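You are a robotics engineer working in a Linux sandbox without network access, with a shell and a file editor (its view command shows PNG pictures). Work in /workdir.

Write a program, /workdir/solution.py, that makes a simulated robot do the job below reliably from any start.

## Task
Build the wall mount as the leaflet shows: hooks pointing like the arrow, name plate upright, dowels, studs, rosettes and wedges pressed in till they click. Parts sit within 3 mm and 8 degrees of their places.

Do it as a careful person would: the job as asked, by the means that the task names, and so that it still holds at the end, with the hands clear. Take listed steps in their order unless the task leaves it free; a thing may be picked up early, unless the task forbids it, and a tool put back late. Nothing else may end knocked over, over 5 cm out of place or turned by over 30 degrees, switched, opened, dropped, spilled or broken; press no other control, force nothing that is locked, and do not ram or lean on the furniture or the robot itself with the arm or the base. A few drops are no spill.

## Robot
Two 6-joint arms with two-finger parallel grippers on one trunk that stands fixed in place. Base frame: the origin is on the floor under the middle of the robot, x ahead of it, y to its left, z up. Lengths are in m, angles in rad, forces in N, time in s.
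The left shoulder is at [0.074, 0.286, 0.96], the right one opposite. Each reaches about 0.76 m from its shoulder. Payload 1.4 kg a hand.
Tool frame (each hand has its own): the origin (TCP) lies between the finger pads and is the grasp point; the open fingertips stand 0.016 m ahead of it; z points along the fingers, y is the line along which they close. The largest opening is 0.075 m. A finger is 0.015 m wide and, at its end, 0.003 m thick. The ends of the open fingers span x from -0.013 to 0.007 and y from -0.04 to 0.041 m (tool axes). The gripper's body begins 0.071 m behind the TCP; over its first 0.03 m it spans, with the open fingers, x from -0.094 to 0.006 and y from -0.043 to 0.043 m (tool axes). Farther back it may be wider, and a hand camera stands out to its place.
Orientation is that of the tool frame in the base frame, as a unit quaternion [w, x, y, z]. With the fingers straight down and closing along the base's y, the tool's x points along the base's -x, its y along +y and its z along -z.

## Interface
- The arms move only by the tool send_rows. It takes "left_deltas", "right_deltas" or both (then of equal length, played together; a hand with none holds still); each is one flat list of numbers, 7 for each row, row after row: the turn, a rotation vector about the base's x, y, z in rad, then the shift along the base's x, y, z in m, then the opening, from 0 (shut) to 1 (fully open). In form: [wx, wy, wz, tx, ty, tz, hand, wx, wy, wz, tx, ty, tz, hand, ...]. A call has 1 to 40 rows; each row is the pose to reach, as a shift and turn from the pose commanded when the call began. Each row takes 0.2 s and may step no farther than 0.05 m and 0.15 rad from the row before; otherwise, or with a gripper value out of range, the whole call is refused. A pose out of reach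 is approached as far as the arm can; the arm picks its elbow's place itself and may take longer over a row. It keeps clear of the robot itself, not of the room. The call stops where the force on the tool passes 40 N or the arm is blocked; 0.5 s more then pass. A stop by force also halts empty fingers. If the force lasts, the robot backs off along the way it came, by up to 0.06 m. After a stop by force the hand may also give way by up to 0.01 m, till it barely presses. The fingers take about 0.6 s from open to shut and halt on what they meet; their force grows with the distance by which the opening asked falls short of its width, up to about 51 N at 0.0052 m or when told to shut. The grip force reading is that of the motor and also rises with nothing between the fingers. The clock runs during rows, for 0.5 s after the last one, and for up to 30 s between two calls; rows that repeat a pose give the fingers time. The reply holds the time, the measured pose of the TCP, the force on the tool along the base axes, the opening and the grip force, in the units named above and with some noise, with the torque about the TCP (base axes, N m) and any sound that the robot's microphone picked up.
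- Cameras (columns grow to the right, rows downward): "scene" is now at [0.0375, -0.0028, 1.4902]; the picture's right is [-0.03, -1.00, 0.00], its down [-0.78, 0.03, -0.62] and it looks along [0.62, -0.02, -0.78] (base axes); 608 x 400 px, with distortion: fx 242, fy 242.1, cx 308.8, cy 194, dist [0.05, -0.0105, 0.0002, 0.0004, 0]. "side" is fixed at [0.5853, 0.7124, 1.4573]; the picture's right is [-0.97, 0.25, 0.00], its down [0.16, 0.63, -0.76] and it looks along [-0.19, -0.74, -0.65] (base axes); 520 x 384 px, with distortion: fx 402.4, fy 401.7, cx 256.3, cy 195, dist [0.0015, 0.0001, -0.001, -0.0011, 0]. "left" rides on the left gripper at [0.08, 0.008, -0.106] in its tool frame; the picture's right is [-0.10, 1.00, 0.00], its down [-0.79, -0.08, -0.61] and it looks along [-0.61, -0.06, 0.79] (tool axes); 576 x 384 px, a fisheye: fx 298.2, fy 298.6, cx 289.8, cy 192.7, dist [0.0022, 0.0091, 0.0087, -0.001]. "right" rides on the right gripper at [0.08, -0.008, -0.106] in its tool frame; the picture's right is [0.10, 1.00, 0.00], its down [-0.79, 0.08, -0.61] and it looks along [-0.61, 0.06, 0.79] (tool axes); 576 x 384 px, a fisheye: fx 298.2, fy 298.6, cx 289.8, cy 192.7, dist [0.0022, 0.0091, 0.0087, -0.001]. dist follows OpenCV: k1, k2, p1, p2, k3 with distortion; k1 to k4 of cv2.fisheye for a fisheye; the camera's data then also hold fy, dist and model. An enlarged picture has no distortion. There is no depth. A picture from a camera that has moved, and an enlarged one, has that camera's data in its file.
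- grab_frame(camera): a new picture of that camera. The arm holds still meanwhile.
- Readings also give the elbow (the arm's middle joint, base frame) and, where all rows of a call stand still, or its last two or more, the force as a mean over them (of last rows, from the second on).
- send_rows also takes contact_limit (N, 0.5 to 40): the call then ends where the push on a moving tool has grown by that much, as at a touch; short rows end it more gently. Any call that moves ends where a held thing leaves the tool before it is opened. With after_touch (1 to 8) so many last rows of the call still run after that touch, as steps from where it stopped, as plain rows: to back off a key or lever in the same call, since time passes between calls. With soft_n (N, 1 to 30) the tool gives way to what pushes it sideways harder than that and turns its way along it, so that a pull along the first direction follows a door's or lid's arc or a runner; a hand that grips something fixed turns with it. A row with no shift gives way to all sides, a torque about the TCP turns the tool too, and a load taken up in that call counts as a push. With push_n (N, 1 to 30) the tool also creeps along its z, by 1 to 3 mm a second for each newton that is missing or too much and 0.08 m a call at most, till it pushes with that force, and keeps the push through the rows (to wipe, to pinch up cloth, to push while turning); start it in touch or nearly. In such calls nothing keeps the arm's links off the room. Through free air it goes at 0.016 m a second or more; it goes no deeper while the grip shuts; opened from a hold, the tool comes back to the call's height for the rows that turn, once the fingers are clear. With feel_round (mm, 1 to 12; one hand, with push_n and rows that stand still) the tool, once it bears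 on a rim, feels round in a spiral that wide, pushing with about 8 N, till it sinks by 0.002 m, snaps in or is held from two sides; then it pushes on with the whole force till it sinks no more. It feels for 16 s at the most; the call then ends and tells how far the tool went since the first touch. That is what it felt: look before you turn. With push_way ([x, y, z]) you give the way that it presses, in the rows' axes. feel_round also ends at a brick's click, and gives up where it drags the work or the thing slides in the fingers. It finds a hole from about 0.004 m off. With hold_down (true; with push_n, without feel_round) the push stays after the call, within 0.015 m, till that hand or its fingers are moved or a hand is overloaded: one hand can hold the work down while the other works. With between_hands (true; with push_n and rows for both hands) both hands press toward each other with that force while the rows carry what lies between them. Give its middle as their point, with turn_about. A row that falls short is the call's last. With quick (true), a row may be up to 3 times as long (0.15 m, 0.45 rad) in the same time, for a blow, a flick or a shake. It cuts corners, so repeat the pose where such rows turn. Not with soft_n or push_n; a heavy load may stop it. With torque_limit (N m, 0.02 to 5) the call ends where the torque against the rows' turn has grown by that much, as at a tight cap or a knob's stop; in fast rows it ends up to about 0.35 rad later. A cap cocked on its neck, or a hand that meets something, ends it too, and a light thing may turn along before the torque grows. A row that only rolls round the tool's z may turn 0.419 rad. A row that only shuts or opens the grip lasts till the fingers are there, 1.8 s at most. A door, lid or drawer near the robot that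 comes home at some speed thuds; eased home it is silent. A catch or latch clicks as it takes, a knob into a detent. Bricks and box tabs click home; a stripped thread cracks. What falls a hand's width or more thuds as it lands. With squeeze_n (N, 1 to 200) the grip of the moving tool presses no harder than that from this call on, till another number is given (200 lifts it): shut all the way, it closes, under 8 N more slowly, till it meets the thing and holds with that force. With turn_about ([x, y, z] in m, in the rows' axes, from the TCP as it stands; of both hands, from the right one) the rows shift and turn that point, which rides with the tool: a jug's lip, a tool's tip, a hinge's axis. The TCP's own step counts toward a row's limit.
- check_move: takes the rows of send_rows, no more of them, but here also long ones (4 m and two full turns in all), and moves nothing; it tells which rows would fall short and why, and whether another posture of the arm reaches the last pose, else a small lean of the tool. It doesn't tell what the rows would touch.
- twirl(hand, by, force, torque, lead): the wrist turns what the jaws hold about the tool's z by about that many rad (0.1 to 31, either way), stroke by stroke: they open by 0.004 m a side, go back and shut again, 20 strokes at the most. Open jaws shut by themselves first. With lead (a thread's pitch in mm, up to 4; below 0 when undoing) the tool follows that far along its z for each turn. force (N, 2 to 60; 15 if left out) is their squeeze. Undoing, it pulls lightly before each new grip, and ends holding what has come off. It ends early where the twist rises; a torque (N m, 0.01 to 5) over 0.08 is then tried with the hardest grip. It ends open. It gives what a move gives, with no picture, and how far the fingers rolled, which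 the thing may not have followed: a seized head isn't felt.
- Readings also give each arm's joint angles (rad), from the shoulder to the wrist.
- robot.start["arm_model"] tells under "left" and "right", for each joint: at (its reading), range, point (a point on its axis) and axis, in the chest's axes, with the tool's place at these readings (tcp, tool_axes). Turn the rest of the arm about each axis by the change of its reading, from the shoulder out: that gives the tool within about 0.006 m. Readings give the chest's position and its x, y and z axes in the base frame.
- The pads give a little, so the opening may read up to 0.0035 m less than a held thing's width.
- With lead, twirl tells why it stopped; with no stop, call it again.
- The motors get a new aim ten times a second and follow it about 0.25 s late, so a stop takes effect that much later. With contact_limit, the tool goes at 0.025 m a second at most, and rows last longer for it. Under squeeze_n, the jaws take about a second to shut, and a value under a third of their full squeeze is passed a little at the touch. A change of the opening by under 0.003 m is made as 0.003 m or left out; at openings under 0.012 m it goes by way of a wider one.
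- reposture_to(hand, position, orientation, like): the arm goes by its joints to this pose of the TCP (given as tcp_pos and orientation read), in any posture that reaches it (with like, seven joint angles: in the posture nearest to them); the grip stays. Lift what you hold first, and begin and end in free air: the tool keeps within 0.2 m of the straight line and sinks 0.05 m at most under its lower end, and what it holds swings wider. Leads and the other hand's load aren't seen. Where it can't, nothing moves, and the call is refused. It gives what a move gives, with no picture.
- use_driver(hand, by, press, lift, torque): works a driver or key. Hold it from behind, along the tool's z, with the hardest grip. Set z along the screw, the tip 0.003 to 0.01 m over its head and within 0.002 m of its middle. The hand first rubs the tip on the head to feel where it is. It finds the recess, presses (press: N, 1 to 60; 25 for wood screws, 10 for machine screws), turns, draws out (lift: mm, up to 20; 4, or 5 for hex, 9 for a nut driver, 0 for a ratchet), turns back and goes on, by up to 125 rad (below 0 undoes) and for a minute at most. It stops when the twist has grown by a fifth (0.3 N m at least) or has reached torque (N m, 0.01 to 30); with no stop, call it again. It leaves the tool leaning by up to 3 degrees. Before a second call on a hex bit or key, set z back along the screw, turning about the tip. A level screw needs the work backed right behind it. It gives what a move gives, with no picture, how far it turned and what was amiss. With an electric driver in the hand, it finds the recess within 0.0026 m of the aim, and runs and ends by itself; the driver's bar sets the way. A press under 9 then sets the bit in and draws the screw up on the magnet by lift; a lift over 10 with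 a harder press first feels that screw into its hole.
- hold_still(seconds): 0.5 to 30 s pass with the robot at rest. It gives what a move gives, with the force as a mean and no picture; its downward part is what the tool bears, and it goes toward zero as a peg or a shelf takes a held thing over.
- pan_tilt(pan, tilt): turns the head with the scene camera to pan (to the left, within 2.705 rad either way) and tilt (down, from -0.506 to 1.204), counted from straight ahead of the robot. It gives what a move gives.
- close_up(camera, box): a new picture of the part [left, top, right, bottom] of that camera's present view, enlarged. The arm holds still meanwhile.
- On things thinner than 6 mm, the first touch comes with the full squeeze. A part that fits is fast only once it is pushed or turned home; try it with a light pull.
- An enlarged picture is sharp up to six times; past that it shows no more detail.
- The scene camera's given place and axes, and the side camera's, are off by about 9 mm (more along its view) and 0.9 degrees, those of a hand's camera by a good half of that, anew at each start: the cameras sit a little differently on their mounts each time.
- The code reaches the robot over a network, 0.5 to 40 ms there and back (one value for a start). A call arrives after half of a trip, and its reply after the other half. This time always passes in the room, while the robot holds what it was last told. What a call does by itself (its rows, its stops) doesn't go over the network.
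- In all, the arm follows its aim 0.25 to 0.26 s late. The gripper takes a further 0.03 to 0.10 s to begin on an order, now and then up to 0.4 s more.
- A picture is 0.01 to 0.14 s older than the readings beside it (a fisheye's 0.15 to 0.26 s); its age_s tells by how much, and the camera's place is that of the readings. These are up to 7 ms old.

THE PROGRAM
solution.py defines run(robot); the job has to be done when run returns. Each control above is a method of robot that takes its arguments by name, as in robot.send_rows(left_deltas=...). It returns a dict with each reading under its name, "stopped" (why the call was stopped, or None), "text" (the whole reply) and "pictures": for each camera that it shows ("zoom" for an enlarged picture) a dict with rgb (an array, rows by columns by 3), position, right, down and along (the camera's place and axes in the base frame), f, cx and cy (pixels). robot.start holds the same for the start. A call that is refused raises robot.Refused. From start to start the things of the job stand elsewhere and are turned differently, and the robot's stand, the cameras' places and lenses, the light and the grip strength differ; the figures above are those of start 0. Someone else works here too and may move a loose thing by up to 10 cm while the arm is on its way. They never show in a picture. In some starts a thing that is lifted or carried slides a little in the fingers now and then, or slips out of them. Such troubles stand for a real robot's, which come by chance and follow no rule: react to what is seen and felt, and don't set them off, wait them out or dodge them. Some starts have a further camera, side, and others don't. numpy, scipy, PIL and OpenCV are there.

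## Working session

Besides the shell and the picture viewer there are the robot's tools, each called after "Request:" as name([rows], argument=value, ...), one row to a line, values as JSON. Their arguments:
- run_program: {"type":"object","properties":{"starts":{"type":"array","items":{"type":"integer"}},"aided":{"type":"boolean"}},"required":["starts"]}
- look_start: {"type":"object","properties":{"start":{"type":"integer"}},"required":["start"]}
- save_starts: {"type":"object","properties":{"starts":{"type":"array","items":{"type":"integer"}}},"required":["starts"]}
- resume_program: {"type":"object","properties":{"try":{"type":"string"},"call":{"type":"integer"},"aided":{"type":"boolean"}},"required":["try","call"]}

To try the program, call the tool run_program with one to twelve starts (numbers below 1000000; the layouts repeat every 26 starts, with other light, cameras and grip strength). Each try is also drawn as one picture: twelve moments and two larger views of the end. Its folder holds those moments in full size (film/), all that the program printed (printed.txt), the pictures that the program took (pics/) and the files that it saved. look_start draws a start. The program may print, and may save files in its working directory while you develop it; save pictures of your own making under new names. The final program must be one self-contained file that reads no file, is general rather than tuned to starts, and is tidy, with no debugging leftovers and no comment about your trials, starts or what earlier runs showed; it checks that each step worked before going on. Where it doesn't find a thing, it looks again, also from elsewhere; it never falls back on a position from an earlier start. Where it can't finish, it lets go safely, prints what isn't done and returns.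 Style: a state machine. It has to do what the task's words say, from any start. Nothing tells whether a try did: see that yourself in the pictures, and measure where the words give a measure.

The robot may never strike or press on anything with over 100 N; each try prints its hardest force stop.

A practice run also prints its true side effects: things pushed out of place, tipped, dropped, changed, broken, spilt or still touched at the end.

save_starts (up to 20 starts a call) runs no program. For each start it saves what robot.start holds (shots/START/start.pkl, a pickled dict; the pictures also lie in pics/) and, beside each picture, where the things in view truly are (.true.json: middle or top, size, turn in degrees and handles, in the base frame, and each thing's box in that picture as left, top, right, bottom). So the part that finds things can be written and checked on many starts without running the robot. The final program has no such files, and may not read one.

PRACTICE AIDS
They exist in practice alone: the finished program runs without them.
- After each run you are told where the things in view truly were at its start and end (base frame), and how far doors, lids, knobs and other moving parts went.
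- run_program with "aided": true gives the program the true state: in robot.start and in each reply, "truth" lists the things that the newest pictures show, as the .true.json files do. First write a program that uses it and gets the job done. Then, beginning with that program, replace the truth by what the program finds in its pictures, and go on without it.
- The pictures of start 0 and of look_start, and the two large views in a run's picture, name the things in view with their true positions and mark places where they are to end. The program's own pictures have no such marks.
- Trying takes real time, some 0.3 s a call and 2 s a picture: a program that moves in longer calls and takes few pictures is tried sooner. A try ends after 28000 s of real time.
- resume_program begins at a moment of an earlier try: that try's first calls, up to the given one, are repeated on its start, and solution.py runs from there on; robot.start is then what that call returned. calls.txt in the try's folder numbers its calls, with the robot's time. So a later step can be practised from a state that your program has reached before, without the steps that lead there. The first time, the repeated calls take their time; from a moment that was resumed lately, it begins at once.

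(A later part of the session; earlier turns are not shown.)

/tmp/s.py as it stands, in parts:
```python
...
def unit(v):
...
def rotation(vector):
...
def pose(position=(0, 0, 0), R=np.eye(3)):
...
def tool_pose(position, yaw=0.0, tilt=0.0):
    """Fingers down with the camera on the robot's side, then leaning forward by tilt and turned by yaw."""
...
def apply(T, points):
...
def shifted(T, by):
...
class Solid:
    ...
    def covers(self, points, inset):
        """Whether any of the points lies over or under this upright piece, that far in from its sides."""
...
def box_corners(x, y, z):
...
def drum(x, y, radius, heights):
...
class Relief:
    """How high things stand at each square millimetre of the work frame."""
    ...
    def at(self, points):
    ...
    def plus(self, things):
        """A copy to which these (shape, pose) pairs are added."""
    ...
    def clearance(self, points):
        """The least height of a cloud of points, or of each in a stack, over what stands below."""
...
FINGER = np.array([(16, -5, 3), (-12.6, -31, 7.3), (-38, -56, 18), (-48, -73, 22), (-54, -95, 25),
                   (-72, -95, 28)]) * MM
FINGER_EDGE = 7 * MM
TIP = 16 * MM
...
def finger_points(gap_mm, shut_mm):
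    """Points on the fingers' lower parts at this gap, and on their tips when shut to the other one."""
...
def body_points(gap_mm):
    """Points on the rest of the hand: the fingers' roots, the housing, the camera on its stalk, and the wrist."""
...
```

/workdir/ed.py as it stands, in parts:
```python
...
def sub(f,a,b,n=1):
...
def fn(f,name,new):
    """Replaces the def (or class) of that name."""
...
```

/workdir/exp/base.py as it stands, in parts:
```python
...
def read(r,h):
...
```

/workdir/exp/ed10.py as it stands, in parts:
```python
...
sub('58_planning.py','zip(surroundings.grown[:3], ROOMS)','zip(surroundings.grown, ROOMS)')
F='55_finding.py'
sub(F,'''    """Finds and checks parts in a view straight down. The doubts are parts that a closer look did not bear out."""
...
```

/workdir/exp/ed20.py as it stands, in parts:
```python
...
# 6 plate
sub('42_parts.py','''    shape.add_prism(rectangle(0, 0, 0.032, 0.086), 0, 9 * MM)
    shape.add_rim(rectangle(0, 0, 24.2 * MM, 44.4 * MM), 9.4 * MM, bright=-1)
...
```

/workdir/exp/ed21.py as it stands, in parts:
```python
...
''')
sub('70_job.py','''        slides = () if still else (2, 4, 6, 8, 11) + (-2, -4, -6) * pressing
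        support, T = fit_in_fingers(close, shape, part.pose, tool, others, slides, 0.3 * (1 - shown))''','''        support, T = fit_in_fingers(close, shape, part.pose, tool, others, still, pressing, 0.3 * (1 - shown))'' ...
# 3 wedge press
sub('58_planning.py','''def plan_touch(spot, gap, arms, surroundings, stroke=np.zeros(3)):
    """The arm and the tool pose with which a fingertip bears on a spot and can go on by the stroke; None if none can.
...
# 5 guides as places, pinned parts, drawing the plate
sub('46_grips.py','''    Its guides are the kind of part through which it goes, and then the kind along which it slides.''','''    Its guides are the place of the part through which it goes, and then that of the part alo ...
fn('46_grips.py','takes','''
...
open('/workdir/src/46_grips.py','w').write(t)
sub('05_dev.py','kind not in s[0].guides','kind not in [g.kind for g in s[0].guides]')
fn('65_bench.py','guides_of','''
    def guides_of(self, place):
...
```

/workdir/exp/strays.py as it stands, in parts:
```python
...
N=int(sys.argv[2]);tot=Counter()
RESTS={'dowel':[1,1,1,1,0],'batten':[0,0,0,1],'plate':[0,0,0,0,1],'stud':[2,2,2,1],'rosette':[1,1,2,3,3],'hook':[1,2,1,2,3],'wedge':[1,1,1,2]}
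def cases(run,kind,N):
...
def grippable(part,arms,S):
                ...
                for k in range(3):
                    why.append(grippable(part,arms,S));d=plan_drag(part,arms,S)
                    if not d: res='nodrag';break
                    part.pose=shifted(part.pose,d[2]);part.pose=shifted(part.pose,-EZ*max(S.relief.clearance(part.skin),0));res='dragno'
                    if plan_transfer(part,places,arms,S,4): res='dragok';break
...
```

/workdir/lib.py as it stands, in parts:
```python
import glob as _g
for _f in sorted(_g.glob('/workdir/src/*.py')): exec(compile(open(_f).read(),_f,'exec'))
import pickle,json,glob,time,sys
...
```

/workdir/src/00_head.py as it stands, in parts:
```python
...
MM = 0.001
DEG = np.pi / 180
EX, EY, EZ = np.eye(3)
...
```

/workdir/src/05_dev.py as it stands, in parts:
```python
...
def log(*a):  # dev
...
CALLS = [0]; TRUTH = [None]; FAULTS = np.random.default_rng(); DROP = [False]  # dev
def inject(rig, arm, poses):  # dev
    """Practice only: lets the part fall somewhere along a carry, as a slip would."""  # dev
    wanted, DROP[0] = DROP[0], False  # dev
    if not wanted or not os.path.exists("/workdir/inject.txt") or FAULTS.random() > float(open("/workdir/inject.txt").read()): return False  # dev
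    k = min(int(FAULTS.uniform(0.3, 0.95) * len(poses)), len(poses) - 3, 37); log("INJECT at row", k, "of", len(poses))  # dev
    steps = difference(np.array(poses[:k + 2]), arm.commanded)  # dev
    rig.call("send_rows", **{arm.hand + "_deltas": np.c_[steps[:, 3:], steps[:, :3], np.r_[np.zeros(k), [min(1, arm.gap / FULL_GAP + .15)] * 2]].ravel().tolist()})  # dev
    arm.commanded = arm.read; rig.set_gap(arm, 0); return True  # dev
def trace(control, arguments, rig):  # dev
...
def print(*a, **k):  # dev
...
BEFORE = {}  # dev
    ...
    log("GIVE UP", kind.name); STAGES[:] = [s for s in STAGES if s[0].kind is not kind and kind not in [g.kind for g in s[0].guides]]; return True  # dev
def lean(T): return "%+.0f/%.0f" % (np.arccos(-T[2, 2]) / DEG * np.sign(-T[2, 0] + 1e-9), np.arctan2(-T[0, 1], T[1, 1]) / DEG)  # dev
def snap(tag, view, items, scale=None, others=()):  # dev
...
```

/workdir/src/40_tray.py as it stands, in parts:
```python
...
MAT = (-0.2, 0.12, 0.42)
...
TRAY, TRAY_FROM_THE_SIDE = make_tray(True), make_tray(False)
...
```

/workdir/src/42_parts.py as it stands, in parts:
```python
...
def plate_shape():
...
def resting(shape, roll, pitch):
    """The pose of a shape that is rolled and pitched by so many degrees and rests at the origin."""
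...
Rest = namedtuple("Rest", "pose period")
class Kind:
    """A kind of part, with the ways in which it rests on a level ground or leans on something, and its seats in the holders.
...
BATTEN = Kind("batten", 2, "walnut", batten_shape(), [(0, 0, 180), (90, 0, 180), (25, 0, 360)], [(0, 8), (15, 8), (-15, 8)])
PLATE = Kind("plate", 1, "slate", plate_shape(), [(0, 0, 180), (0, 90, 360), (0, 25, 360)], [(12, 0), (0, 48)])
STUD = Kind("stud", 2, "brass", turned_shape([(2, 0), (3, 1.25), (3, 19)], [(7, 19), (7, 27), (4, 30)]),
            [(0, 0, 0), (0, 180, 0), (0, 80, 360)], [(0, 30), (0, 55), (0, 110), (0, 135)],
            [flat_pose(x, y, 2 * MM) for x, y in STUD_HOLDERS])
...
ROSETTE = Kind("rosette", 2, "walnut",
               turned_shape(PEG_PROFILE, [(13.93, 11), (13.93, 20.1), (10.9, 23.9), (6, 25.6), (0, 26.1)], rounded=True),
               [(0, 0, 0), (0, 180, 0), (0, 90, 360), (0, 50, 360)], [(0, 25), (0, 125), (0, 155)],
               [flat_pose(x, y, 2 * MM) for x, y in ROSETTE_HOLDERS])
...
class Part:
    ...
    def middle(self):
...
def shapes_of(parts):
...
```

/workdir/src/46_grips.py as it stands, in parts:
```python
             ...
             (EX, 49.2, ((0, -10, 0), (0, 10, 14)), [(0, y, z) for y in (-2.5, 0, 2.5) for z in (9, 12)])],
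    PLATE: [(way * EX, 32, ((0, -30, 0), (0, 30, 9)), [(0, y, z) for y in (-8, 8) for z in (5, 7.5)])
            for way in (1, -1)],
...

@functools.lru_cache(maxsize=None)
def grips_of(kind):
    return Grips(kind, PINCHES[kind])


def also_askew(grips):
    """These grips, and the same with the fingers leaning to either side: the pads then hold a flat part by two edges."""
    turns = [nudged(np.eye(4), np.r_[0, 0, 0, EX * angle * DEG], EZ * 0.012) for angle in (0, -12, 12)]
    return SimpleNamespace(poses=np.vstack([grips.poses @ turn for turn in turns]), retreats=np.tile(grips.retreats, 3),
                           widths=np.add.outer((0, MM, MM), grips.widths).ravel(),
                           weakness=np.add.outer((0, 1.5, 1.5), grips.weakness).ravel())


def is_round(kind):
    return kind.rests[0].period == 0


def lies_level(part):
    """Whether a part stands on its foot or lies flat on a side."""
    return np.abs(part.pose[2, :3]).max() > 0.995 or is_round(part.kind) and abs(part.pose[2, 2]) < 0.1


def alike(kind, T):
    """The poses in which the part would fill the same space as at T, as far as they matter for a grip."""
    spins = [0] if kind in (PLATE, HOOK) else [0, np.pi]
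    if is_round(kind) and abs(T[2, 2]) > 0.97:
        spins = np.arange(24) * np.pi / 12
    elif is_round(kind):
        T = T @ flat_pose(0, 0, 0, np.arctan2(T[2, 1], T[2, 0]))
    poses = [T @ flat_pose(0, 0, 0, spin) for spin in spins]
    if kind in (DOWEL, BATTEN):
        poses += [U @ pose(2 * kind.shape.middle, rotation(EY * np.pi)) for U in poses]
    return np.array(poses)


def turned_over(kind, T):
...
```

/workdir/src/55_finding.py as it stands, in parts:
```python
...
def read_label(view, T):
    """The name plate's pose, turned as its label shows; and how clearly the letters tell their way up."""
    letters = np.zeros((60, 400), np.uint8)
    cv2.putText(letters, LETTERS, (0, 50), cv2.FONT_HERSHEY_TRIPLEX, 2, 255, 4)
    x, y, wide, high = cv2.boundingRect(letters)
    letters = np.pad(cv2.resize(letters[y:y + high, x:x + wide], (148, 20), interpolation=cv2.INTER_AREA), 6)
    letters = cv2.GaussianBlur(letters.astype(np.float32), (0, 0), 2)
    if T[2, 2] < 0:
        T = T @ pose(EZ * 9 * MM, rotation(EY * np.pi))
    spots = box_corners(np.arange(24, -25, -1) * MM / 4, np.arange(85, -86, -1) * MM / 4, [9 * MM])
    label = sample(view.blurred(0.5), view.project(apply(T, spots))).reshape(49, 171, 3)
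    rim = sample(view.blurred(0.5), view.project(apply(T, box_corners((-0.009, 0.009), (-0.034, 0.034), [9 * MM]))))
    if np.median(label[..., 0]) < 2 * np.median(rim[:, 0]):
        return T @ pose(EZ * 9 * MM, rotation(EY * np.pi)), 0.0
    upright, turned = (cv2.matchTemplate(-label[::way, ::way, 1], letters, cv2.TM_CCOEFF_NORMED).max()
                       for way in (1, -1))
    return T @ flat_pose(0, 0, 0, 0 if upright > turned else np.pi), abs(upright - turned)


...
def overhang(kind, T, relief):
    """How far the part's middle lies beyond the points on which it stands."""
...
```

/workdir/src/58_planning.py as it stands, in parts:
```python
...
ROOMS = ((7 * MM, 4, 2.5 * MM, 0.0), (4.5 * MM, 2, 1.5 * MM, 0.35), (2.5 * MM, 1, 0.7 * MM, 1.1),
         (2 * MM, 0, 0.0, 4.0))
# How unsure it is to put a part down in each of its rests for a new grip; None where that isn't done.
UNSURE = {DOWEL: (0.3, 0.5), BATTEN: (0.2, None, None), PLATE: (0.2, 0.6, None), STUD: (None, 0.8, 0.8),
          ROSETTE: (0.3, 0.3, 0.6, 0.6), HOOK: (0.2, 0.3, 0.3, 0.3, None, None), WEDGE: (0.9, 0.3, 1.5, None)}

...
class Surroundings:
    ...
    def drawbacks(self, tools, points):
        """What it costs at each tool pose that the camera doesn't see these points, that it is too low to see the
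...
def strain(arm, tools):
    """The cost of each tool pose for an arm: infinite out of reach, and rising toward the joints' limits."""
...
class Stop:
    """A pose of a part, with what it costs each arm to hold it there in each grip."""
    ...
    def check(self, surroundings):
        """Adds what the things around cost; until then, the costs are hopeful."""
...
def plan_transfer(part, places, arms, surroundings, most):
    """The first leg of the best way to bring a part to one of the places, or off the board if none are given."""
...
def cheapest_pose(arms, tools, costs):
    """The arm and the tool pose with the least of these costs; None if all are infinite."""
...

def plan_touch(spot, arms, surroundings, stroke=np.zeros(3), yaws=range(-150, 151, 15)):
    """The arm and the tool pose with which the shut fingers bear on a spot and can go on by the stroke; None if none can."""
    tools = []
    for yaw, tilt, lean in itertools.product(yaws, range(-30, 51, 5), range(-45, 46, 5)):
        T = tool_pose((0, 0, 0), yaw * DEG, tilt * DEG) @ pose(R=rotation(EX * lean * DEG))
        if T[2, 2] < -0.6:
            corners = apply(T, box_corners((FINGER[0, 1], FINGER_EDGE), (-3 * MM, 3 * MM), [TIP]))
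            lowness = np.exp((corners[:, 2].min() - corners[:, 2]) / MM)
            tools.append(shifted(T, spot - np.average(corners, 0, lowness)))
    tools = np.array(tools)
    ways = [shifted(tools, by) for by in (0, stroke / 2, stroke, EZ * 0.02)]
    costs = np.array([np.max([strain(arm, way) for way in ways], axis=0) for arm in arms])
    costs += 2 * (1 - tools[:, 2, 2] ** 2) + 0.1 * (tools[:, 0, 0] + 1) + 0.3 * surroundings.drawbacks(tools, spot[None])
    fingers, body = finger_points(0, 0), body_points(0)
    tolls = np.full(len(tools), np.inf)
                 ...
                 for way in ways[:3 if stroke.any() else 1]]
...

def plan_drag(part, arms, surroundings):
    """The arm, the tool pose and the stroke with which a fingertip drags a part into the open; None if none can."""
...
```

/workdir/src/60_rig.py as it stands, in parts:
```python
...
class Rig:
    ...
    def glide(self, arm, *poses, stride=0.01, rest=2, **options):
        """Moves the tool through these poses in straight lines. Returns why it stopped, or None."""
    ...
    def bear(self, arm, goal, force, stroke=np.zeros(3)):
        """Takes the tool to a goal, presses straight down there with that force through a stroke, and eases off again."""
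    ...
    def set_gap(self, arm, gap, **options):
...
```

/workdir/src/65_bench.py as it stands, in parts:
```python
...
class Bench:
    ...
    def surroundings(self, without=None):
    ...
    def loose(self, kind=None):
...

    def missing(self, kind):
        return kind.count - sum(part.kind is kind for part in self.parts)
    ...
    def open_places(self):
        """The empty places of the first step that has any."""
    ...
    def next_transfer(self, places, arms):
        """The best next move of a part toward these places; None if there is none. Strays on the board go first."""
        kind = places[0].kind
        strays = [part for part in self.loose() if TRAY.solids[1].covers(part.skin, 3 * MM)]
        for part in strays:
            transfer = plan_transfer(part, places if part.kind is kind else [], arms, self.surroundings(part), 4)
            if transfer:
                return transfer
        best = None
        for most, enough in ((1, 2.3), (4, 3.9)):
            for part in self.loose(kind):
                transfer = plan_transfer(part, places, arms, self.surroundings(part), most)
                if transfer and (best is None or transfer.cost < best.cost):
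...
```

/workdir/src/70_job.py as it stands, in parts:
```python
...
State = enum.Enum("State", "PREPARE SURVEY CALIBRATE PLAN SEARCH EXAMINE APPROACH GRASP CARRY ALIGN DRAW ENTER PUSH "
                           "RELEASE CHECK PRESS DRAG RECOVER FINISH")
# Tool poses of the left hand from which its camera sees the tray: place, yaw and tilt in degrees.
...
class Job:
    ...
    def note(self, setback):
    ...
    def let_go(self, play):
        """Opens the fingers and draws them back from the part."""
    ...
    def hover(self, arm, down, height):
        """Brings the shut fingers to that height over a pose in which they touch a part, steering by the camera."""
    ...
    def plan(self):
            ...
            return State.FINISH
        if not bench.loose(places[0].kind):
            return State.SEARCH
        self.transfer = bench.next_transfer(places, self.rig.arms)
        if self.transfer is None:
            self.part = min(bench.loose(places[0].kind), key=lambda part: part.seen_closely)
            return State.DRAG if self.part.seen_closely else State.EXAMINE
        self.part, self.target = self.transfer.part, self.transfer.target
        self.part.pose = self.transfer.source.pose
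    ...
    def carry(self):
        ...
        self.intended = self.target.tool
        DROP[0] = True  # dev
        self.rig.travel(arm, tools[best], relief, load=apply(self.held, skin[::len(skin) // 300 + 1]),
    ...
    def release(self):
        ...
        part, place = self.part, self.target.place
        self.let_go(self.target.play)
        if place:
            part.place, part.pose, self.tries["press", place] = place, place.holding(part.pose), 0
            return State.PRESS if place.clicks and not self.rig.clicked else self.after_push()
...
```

```bash
cd /workdir && grep -n "def drum" -A8 src/20_shapes.py; cat ed.py; cat > /tmp/e1.py <<'E'
import sys; sys.path.insert(0,'/workdir')
from ed import *
sub('42_parts.py','''PLATE = Kind("plate", 1, "slate", plate_shape(), [(0, 0, 180), (0, 90, 360), (0, 25, 360)], [(12, 0), (0, 48)])''',
'''PLATE = Kind("plate", 1, "slate", plate_shape(),
             [(0, 0, 180), (0, 90, 360), (0, 25, 360), (90, 0, 360), (-90, 0, 360)], [(12, 0), (0, 48)])''')
sub('58_planning.py','PLATE: (0.2, 0.6, None), STUD: (None, 0.8, 0.8),\n          ROSETTE','PLATE: (0.2, None, None, 1.0, 1.0), STUD: (None, 0.8, 0.8),\n          ROSETTE')
sub('46_grips.py','for z in (5, 7.5)])','for z in (2, 5, 7.5)])')
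sub('55_finding.py','''    if np.median(label[..., 0]) < 2 * np.median(rim[:, 0]):
        return T @ pose(EZ * 9 * MM, rotation(EY * np.pi)), 0.0''','''    if np.percentile(label[..., 0], 80) < 2 * np.median(rim[:, 0]):
        return T @ pose(EZ * 9 * MM, rotation(EY * np.pi)), 1.0''')
sub('55_finding.py','''"""The name plate's pose, turned as its label shows; and how clearly the letters tell their way up."""''','''"""The name plate's pose, turned as its label shows or face down if there is none; and how clearly that is told."""''')
E
python3 /tmp/e1.py; cat > exp/p1.py <<'E'
from lib import *
sys.argv=['x','022_start83','30']
exec(open('exp/strays.py').read().split("if __name__")[0])
import lib
L=[]
PLATE.rests.append(Rest(resting(PLATE.shape,0,180),np.pi));RESTS['plate']=[5]
for run in ('022_start83','022_start78'):
  for job,part,places,S,r,yaw in cases(run,PLATE,12):
    arms=job.rig.arms;t=time.time()
    log.__globals__['LOG'][0]=sys.stdout
    print((part.pose[:3,3]/MM).round(),round(yaw/DEG),end=' ')
    tr=plan_transfer(part,places,arms,S,4)
    print('    ',tr and (lean(tr.source.tool),lean(tr.target.tool)) or grippable(part,arms,S),round(time.time()-t))
E
./py exp/p1.py
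```

```text
189:def drum(x, y, radius, heights):
190-    angles = np.arange(16) * np.pi / 8
191-    return np.array([(x + radius * np.cos(a), y + radius * np.sin(a), z) for a in angles for z in heights])
import re
def sub(f,a,b,n=1):
    f='/workdir/src/'+f if '/' not in f else '/workdir/'+f
    t=open(f).read(); assert t.count(a)>=1,(f,a); open(f,'w').write(t.replace(a,b) if n==0 else t.replace(a,b,n))
def fn(f,name,new):
    """Replaces the def (or class) of that name."""
    f='/workdir/src/'+f;L=open(f).read().split('\n')
    i=[k for k,l in enumerate(L) if re.match(r'\s*(def|class) %s\b'%name,l)];assert len(i)==1,(f,name,i);i=i[0]
    ind=len(L[i])-len(L[i].lstrip());j=i+1
    while j<len(L) and (not L[j].strip() or len(L[j])-len(L[j].lstrip())>ind): j+=1
    while not L[j-1].strip(): j-=1
    new=new.strip('\n').split('\n') if new.strip() else []
    if not new:
        while j<len(L) and not L[j].strip(): j+=1
    open(f,'w').write('\n'.join(L[:i]+new+L[j:]))
[-80.   2.  28.] -80 route plate 7.859 [(0, [-46.0, 4.0, 62.0], 0.0), (1, [-144.0, -230.0, 0.0], 1.0), (0, [0.0, 0.0, 19.0], 1.0)]
     ('+35/10', '-55/90') 3
[-15. -18.  28.] -81 route plate 7.859 [(0, [-46.0, 4.0, 62.0], 0.0), (1, [-144.0, -230.0, 0.0], 1.0), (0, [0.0, 0.0, 19.0], 1.0)]
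     ('+35/9', '-55/90') 2
[-91. 186.   9.] 121 route plate 6.212 [(0, [-142.0, 12.0, 43.0], 0.0), (0, [0.0, 0.0, 19.0], 1.0)]
     ('+40/31', '-50/-120') 2
[-29. 141.  28.] 62 route plate 6.041 [(0, [-142.0, 12.0, 43.0], 0.0), (0, [0.0, 0.0, 19.0], 1.0)]
     ('+40/-28', '-50/-120') 2
[-68.  14.  28.] 58 route plate 6.041 [(0, [-142.0, 12.0, 43.0], 0.0), (0, [0.0, 0.0, 19.0], 1.0)]
     ('+40/-32', '-50/-120') 2
[-134.  227.    9.] -74 route plate 7.859 [(0, [-46.0, 4.0, 62.0], 0.0), (1, [-144.0, -230.0, 0.0], 1.0), (0, [0.0, 0.0, 19.0], 1.0)]
     ('+35/16', '-55/90') 1
[-52.  19.  28.] -97      noroute 1
[-71. 143.  28.] -43      noroute 1
[-120.  188.    9.] -105 route plate 8.265 [(0, [-46.0, 4.0, 62.0], 0.0), (1, [-144.0, -230.0, 0.0], 1.0), (0, [0.0, 0.0, 19.0], 1.0)]
     ('+45/-15', '-45/90') 1
[ 33. 171.  28.] 37 route plate 6.041 [(0, [-142.0, 12.0, 43.0], 0.0), (0, [0.0, 0.0, 19.0], 1.0)]
     ('+40/-53', '-50/-120') 2
[-43.  -3.  28.] 11 route plate 6.041 [(0, [-142.0, 12.0, 43.0], 0.0), (0, [0.0, 0.0, 19.0], 1.0)]
     ('+40/-79', '-50/-120') 2
[-62. 141.  28.] -81 route plate 7.859 [(0, [-46.0, 4.0, 62.0], 0.0), (1, [-144.0, -230.0, 0.0], 1.0), (0, [0.0, 0.0, 19.0], 1.0)]
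     ('+35/9', '-55/90') 2
[-62.   7.  28.] 14 route plate 4.805 [(1, [-52.0, -225.0, 43.0], 0.0), (1, [0.0, 0.0, 19.0], 1.0)]
     ('+45/104', '-45/90') 2
[-154.  -20.    9.] -86 route plate 4.891 [(0, [-46.0, 4.0, 62.0], 0.0), (1, [0.0, 0.0, 19.0], 1.0)]
     ('-40/-176', '+50/-90') 3
[-82.  -6.  28.] -80 route plate 4.805 [(1, [-52.0, -225.0, 43.0], 0.0), (1, [0.0, 0.0, 19.0], 1.0)]
     ('+45/10', '-45/90') 3
[-51.  -1.  28.] 122 route plate 5.312 [(0, [-102.0, 204.0, 43.0], 0.0), (0, [0.0, 0.0, 19.0], 1.0)]
     ('+50/32', '-40/60') 2
[-77.   8.  28.] -127 route plate 4.805 [(1, [-52.0, -225.0, 43.0], 0.0), (1, [0.0, 0.0, 19.0], 1.0)]
     ('+45/-37', '-45/90') 3
[ 6. 15. 28.] -111 route plate 4.805 [(1, [-52.0, -225.0, 43.0], 0.0), (1, [0.0, 0.0, 19.0], 1.0)]
     ('+45/-21', '-45/90') 3
[-152.  -27.    9.] 121 route plate 5.294 [(0, [-46.0, 4.0, 62.0], 0.0), (1, [-96.0, -230.0, 0.0], 1.0), (1, [0.0, 0.0, 19.0], 1.0)]
     ('-30/-149', '+60/-90') 2
[-65.  18.  28.] 62 route plate 5.199 [(0, [-102.0, 204.0, 43.0], 0.0), (0, [0.0, 0.0, 19.0], 1.0)]
     ('+50/-28', '-40/60') 2
[-73.  -3.  28.] 58 route plate 4.562 [(1, [-104.0, 195.0, 43.0], 0.0), (0, [0.0, 0.0, 19.0], 1.0)]
     ('-35/148', '+55/90') 2
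[-173.   55.    9.] -142 route plate 5.113 [(1, [-154.0, -4.0, 43.0], 0.0), (0, [0.0, 0.0, 19.0], 1.0)]
     ('-25/-52', '+65/60') 2
[-59.   2.  28.] 112 route plate 5.047 [(0, [-106.0, 196.0, 43.0], 0.0), (0, [0.0, 0.0, 19.0], 1.0)]
     ('-35/-158', '+55/60') 2
[-5.  4. 28.] -45 route plate 4.805 [(1, [-52.0, -225.0, 43.0], 0.0), (1, [0.0, 0.0, 19.0], 1.0)]
     ('+45/45', '-45/90') 2
```

```bash
cd /workdir && cat > /tmp/e1.py <<'E'
import sys; sys.path.insert(0,'/workdir')
from ed import *
fn('58_planning.py','plan_touch','''
@functools.lru_cache(maxsize=None)
def touching_poses(yaws):
    """Tool poses in which the shut fingers have their lowest spot at the origin."""
    tools = []
    for yaw, tilt, lean in itertools.product(yaws, range(-30, 56, 5), range(-45, 46, 5)):
        T = tool_pose((0, 0, 0), yaw * DEG, tilt * DEG) @ pose(R=rotation(EX * lean * DEG))
        if T[2, 2] < -0.55:
            corners = apply(T, box_corners((FINGER[0, 1], FINGER_EDGE), (-3 * MM, 3 * MM), [TIP]))
            lowness = np.exp((corners[:, 2].min() - corners[:, 2]) / MM)
            tools.append(shifted(T, -np.average(corners, 0, lowness)))
    return np.array(tools)


def plan_touch(spot, arms, surroundings, yaws=range(-150, 151, 15), stroke=np.zeros(3), beside=None):
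    """The arm and the tool pose with which the shut fingers touch a spot and can go on by the stroke; None if none can.

    Beside is the relief of a thing that they have to come down past.
    """
    tools = shifted(touching_poses(yaws), spot)
    shifts = np.linspace(0, stroke, 4 if stroke.any() else 1)
    costs = np.array([np.max([strain(arm, shifted(tools, by)) for by in (*shifts, EZ * 0.02)], axis=0) for arm in arms])
    fingers, body = finger_points(0, 0), body_points(0)
    keep = np.isfinite(costs).any(0) & (beside is None or beside.clearance(apply(tools, fingers)) > 0)
    tools, costs = tools[keep], costs[:, keep]
    if not keep.any():
        return None
    costs += 2 * (1 - tools[:, 2, 2] ** 2) + 0.1 * (tools[:, 0, 0] + 1) + 0.3 * surroundings.drawbacks(tools, spot[None])
    ways = [shifted(tools, by).astype(np.float32) for by in shifts]
    bodies = [surroundings.grown[0].clearance(apply(way, body)) for way in ways]
    tolls = np.full(len(tools), np.inf)
    for grown, (_, _, below, toll) in reversed(list(zip(surroundings.grown, ROOMS))):
        tolls[np.min(bodies + [grown.clearance(apply(way, fingers)) for way in ways], axis=0) > below] = toll
    return cheapest_pose(arms, tools, costs + tolls)
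''')
fn('58_planning.py','plan_drag','''
def plan_shove(part, arms, surroundings):
    """The arm, the tool pose, the stroke and the downward force with which the shut fingers move a part to where it is
    easier to take; None if they can't. They push it from the side where there is room, else they draw it by its top."""
    kind, skin, relief = part.kind, part.skin, surroundings.relief
    low, high = skin[:, 2].min(), skin[:, 2].max()
    crowding = Relief(cv2.GaussianBlur(np.maximum(relief.heights - np.float32(low), 0), (0, 0), 25))

    def cost(stroke):
        T = shifted(part.pose, stroke - EZ * max(relief.clearance(skin + stroke), 0))
        end, stop = part.middle + stroke, Stop(kind, grips_of(kind), T, arms)
        stop.check(surroundings)
        return (min(stop.table.min(), 4) + 100 * (crowding.at(end) + overhang(kind, T, relief))
                + 8 * np.linalg.norm(end[:2] - (-0.12, 0), 1) + 8 * abs(end[0] + 0.12))

    least = min(relief.clearance(skin), 0) - 1.5 * MM
    strokes = sorted((stroke for length in (0.015, 0.035, 0.06) for stroke in drum(0, 0, length, [0])
                      if relief.clearance(skin + np.linspace(stroke / 12, stroke, 12)[:, None]).min() > least
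                      and part.middle[0] + stroke[0] > min(MAT[0] + 0.03, part.middle[0] - MM)), key=cost)
    beside = Relief().plus(shapes_of([part])).grown(2)
    for stroke, gap in itertools.product(strokes[:20], (7 * MM, 14 * MM)):
        way, offsets = unit(stroke), (skin - part.middle) * (1, 1, 0)
        back = gap - (offsets @ way)[np.abs(offsets @ np.cross(EZ, way)) < 5 * MM].min()
        spot = part.middle - way * back
        spot[2] = max(surroundings.grown[2].at(spot) + 2.6 * MM, low + 2.6 * MM, high - 8 * MM)
        tried = any(np.linalg.norm(apply(T, EZ * TIP) - spot) < 0.012 for T in surroundings.failures)
        if spot[2] < high - 2 * MM and not tried:
            found = plan_touch(spot, arms, surroundings, stroke=stroke + way * (gap - 3 * MM), beside=beside)
            if found:
                return *found, stroke + way * (gap - 3 * MM), 0
    top = skin[(skin[:, 2] - np.linalg.norm((skin - part.middle)[:, :2], axis=1)).argmax()]
    for stroke in strokes[:4]:
        found = plan_touch(top, arms, surroundings, stroke=stroke)
        if found:
            return *found, stroke, 6
    return None
''')
sub('65_bench.py','''    def missing(self, kind):''','''    def strays(self):
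        """The loose parts that lie on the board."""
        return [part for part in self.loose() if TRAY.solids[1].covers(part.skin, 3 * MM)]

    def missing(self, kind):''')
fn('65_bench.py','next_transfer','''
    def next_transfer(self, parts, places, arms):
        """The best next move of one of these parts toward the places, or off the board if it is of another kind."""
        best = None
        for most, enough in ((1, 2.3), (4, 3.9)):
            for part in parts:
                transfer = plan_transfer(part, places if part.kind is places[0].kind else [], arms,
                                         self.surroundings(part), most)
                if transfer and (best is None or transfer.cost < best.cost):
                    best = transfer
                if best and best.cost < enough:
                    return best
            if best and best.cost < 3.9:
                break
        return best
''')
sub('70_job.py','''        if not bench.loose(places[0].kind):
            return State.SEARCH
        self.transfer = bench.next_transfer(places, self.rig.arms)
        if self.transfer is None:
            self.part = min(bench.loose(places[0].kind), key=lambda part: part.seen_closely)
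            return State.DRAG if self.part.seen_closely else State.EXAMINE
''','''        kind = places[0].kind
        parts = (bench.strays() if self.tries["shove", kind] < 4 else []) or bench.loose(kind)
        if not parts:
            return State.SEARCH
        self.transfer = bench.next_transfer(parts, places, self.rig.arms)
        if self.transfer and try_shove(self): return State.SHOVE  # dev
        if self.transfer is None:
            self.part = min(parts, key=lambda part: part.seen_closely)
            return State.SHOVE if self.part.seen_closely else State.EXAMINE
''')
fn('70_job.py','drag','''
    def shove(self):
        """Moves a part that no hand can take as it lies, with the shut fingers."""
        part, kind = self.part, self.bench.open_places()[0].kind
        self.note(f"No hand can take the {part.kind.name} as it lies.")
        self.tries["shove", kind] += 1
        found = plan_shove(part, self.rig.arms, self.bench.surroundings(part))
        if self.tries["shove", kind] > 12:
            return State.FINISH
        if found is None:
            part.seen_closely = False
            return State.SURVEY
        arm, down, stroke, force = found
        log("shove", arm.hand, lean(down), down[:3, 3] / MM, stroke / MM, force, "from", part.middle / MM)  # dev
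        self.hover(arm, down, part.skin[:, 2].max() + 3 * MM - apply(down, EZ * TIP)[2])
        self.rig.bear(arm, down, force, stroke)
        self.rig.glide(arm, shifted(arm.tool, EZ * 0.03 - unit(stroke) * 5 * MM))
        self.bench.failures.append(down)
        part.pose, part.seen_closely, part.doubtful = shifted(part.pose, stroke - unit(stroke) * 4 * MM), False, True
        return State.SURVEY
''')
sub('70_job.py','PRESS DRAG RECOVER','PRESS SHOVE RECOVER')
sub('05_dev.py','def lean(T):','''def try_shove(job):  # dev
    part = job.transfer.part  # dev
    if not os.path.exists("/workdir/shove.txt") or not BEFORE.pop("dropped", None) or not part.seen_closely and FAULTS.random() > float(open("/workdir/shove.txt").read()): return False  # dev
    job.part = part; return True  # dev
def lean(T):''')
sub('05_dev.py','arm.commanded = arm.read; rig.set_gap(arm, 0); return True','arm.commanded = arm.read; rig.set_gap(arm, 0); BEFORE["dropped"] = True; return True')
E
python3 /tmp/e1.py; sed -i 's/d=plan_drag(part,arms,S)/d=plan_shove(part,arms,S)/; s/part.pose=shifted(part.pose,d\[2\]);/why.append("%s%s"%("top" if d[3] else "side",(d[2][:2]\/MM).round().astype(int).tolist()));part.pose=shifted(part.pose,d[2]-unit(d[2])*4*MM);/' exp/strays.py; sed -i "s/'batten':\[0,0,0,1\],'plate':\[0,0,0,0,1\],'stud':\[2,2,2,1\]/'batten':[0],'plate':[0],'stud':[2]/" exp/strays.py; (timeout 560 ./py exp/strays.py 022_start83 30 stud,rosette,wedge > v/s1.txt 2>&1 &  timeout 560 ./py exp/strays.py 022_start78 30 hook,plate,wedge  > v/s2.txt 2>&1 ; wait ) ;  cat v/s1.txt v/s2.txt
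```

```text
    022_start83 stud dragok rest 2 [ -98. -137.    4.] yaw 110 noroom side[0, -64]
    022_start83 stud dragok rest 2 [-35. -35.  23.] yaw -152 noroom side[-45, 45]
    022_start83 stud dragok rest 2 [ -16. -106.   23.] yaw 2 noroom top[-55, -23]
022_start83 stud {'ok': 26, 'tight': 1, 'dragok': 3} 34s
    022_start83 rosette dragok rest 3 [-114.   77.    4.] yaw 79 noroom side[-24, -59]
    022_start83 rosette dragok rest 3 [  57. -128.   23.] yaw -76 noreach side[-64, 0]
022_start83 rosette {'ok': 28, 'dragok': 2} 61s
    022_start83 wedge dragok rest 1 [  64. -110.   22.] yaw -170 noroom side[36, -15]
    022_start83 wedge dragok rest 1 [-5. 25. 32.] yaw -111 noroom side[-64, 0]
022_start83 wedge {'ok': 27, 'dragok': 2, 'tight': 1} 129s
[(('rosette', 'dragok'), 2), (('rosette', 'ok'), 28), (('stud', 'dragok'), 3), (('stud', 'ok'), 26), (('stud', 'tight'), 1), (('wedge', 'dragok'), 2), (('wedge', 'ok'), 27), (('wedge', 'tight'), 1)]
022_start78 plate {'ok': 30} 42s
    022_start78 hook dragok rest 2 [ 94. 372.  10.] yaw 166 noreach side[-15, 36]
    022_start78 hook dragok rest 2 [ 55. 265.  10.] yaw 176 noroom side[-7, 18] noroom side[-7, 18]
    022_start78 hook dragok rest 2 [ -6. 256.  10.] yaw -117 noroom side[-45, 45]
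    022_start78 hook dragok rest 2 [ 95. 199.  10.] yaw 8 noreach side[-64, 0]
    022_start78 hook dragok rest 3 [ 81. 277.  12.] yaw -131 noroom side[-59, -24]
    022_start78 hook dragok rest 2 [113. 166.  29.] yaw 134 noroom side[-28, 28]
    022_start78 hook dragok rest 2 [111. 320.  10.] yaw 168 noreach side[-59, -24] noroom side[-18, -7]
    022_start78 hook dragok rest 2 [103. 271.  10.] yaw 149 noroom side[-59, 24]
022_start78 hook {'dragok': 8, 'ok': 19, 'tight': 3} 52s
    022_start78 wedge dragok rest 1 [  64. -110.   22.] yaw -170 noroom side[36, -15]
022_start78 wedge {'ok': 29, 'dragok': 1} 203s
[(('hook', 'dragok'), 8), (('hook', 'ok'), 19), (('hook', 'tight'), 3), (('plate', 'ok'), 30), (('wedge', 'dragok'), 1), (('wedge', 'ok'), 29)]
```

```bash
cd /workdir && cat > /tmp/e1.py <<'E'
import sys; sys.path.insert(0,'/workdir')
from ed import *
sub('58_planning.py','''        return (min(stop.table.min(), 4) + 100 * (crowding.at(end) + overhang(kind, T, relief))
                + 8 * np.linalg.norm(end[:2] - (-0.12, 0), 1) + 8 * abs(end[0] + 0.12))''','''        remoteness = np.abs(end[:2] - (-0.12, 0)) @ (16, 8)
        return min(stop.table.min(), 4) + 100 * (crowding.at(end) + overhang(kind, T, relief)) + remoteness''')
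sub('05_dev.py','FAULTS.random() > float(open("/workdir/inject.txt").read()): return False','FAULTS.random() > eval(open("/workdir/inject.txt").read())[wanted]: return False')
sub('70_job.py','DROP[0] = True  # dev','DROP[0] = self.part.kind.name  # dev')
sub('05_dev.py','def inject(','FAKE = [os.path.exists("/workdir/fake.txt") and "runs" in os.getcwd() and os.getcwd().split("start")[-1] in open("/workdir/fake.txt").read().split()]  # dev\ndef inject(')
sub('55_finding.py','''    letters = np.zeros((60, 400), np.uint8)
''','''    if FAKE[0]: return (T if T[2, 2] < 0 else T @ pose(EZ * 9 * MM, rotation(EY * np.pi))), 1.0  # dev
    letters = np.zeros((60, 400), np.uint8)
''')
sub('70_job.py','''        self.let_go(self.target.play)
''','''        self.let_go(self.target.play)
        if part.kind is PLATE: FAKE[0] = False  # dev
''')
E
python3 /tmp/e1.py; echo "{'dowel':.15,'batten':.35,'plate':.4,'stud':.3,'rosette':.3,'hook':.15,'wedge':.25}" > inject.txt; echo 0.3 > shove.txt; echo "80 89" > fake.txt; python3 build.py && timeout 500 ./py exp/smoke.py 012_start19 29 | tail -n 5; cp solution.py exp/sol_023.py
```

```text
confirm hook [-121.0915  418.5231   35.0368] None False
    dowel [-1.0, -1.0]
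== SURVEY dowel 19 s, cpu 19, 427 MB
  #53 t0 right 22  at [-334.3 -421.4  290.2] F [0, 0, 0] gap 26.0/0 
     lag [0.0 0.0 0.0 | 0.0 0.0 -0.0]
```

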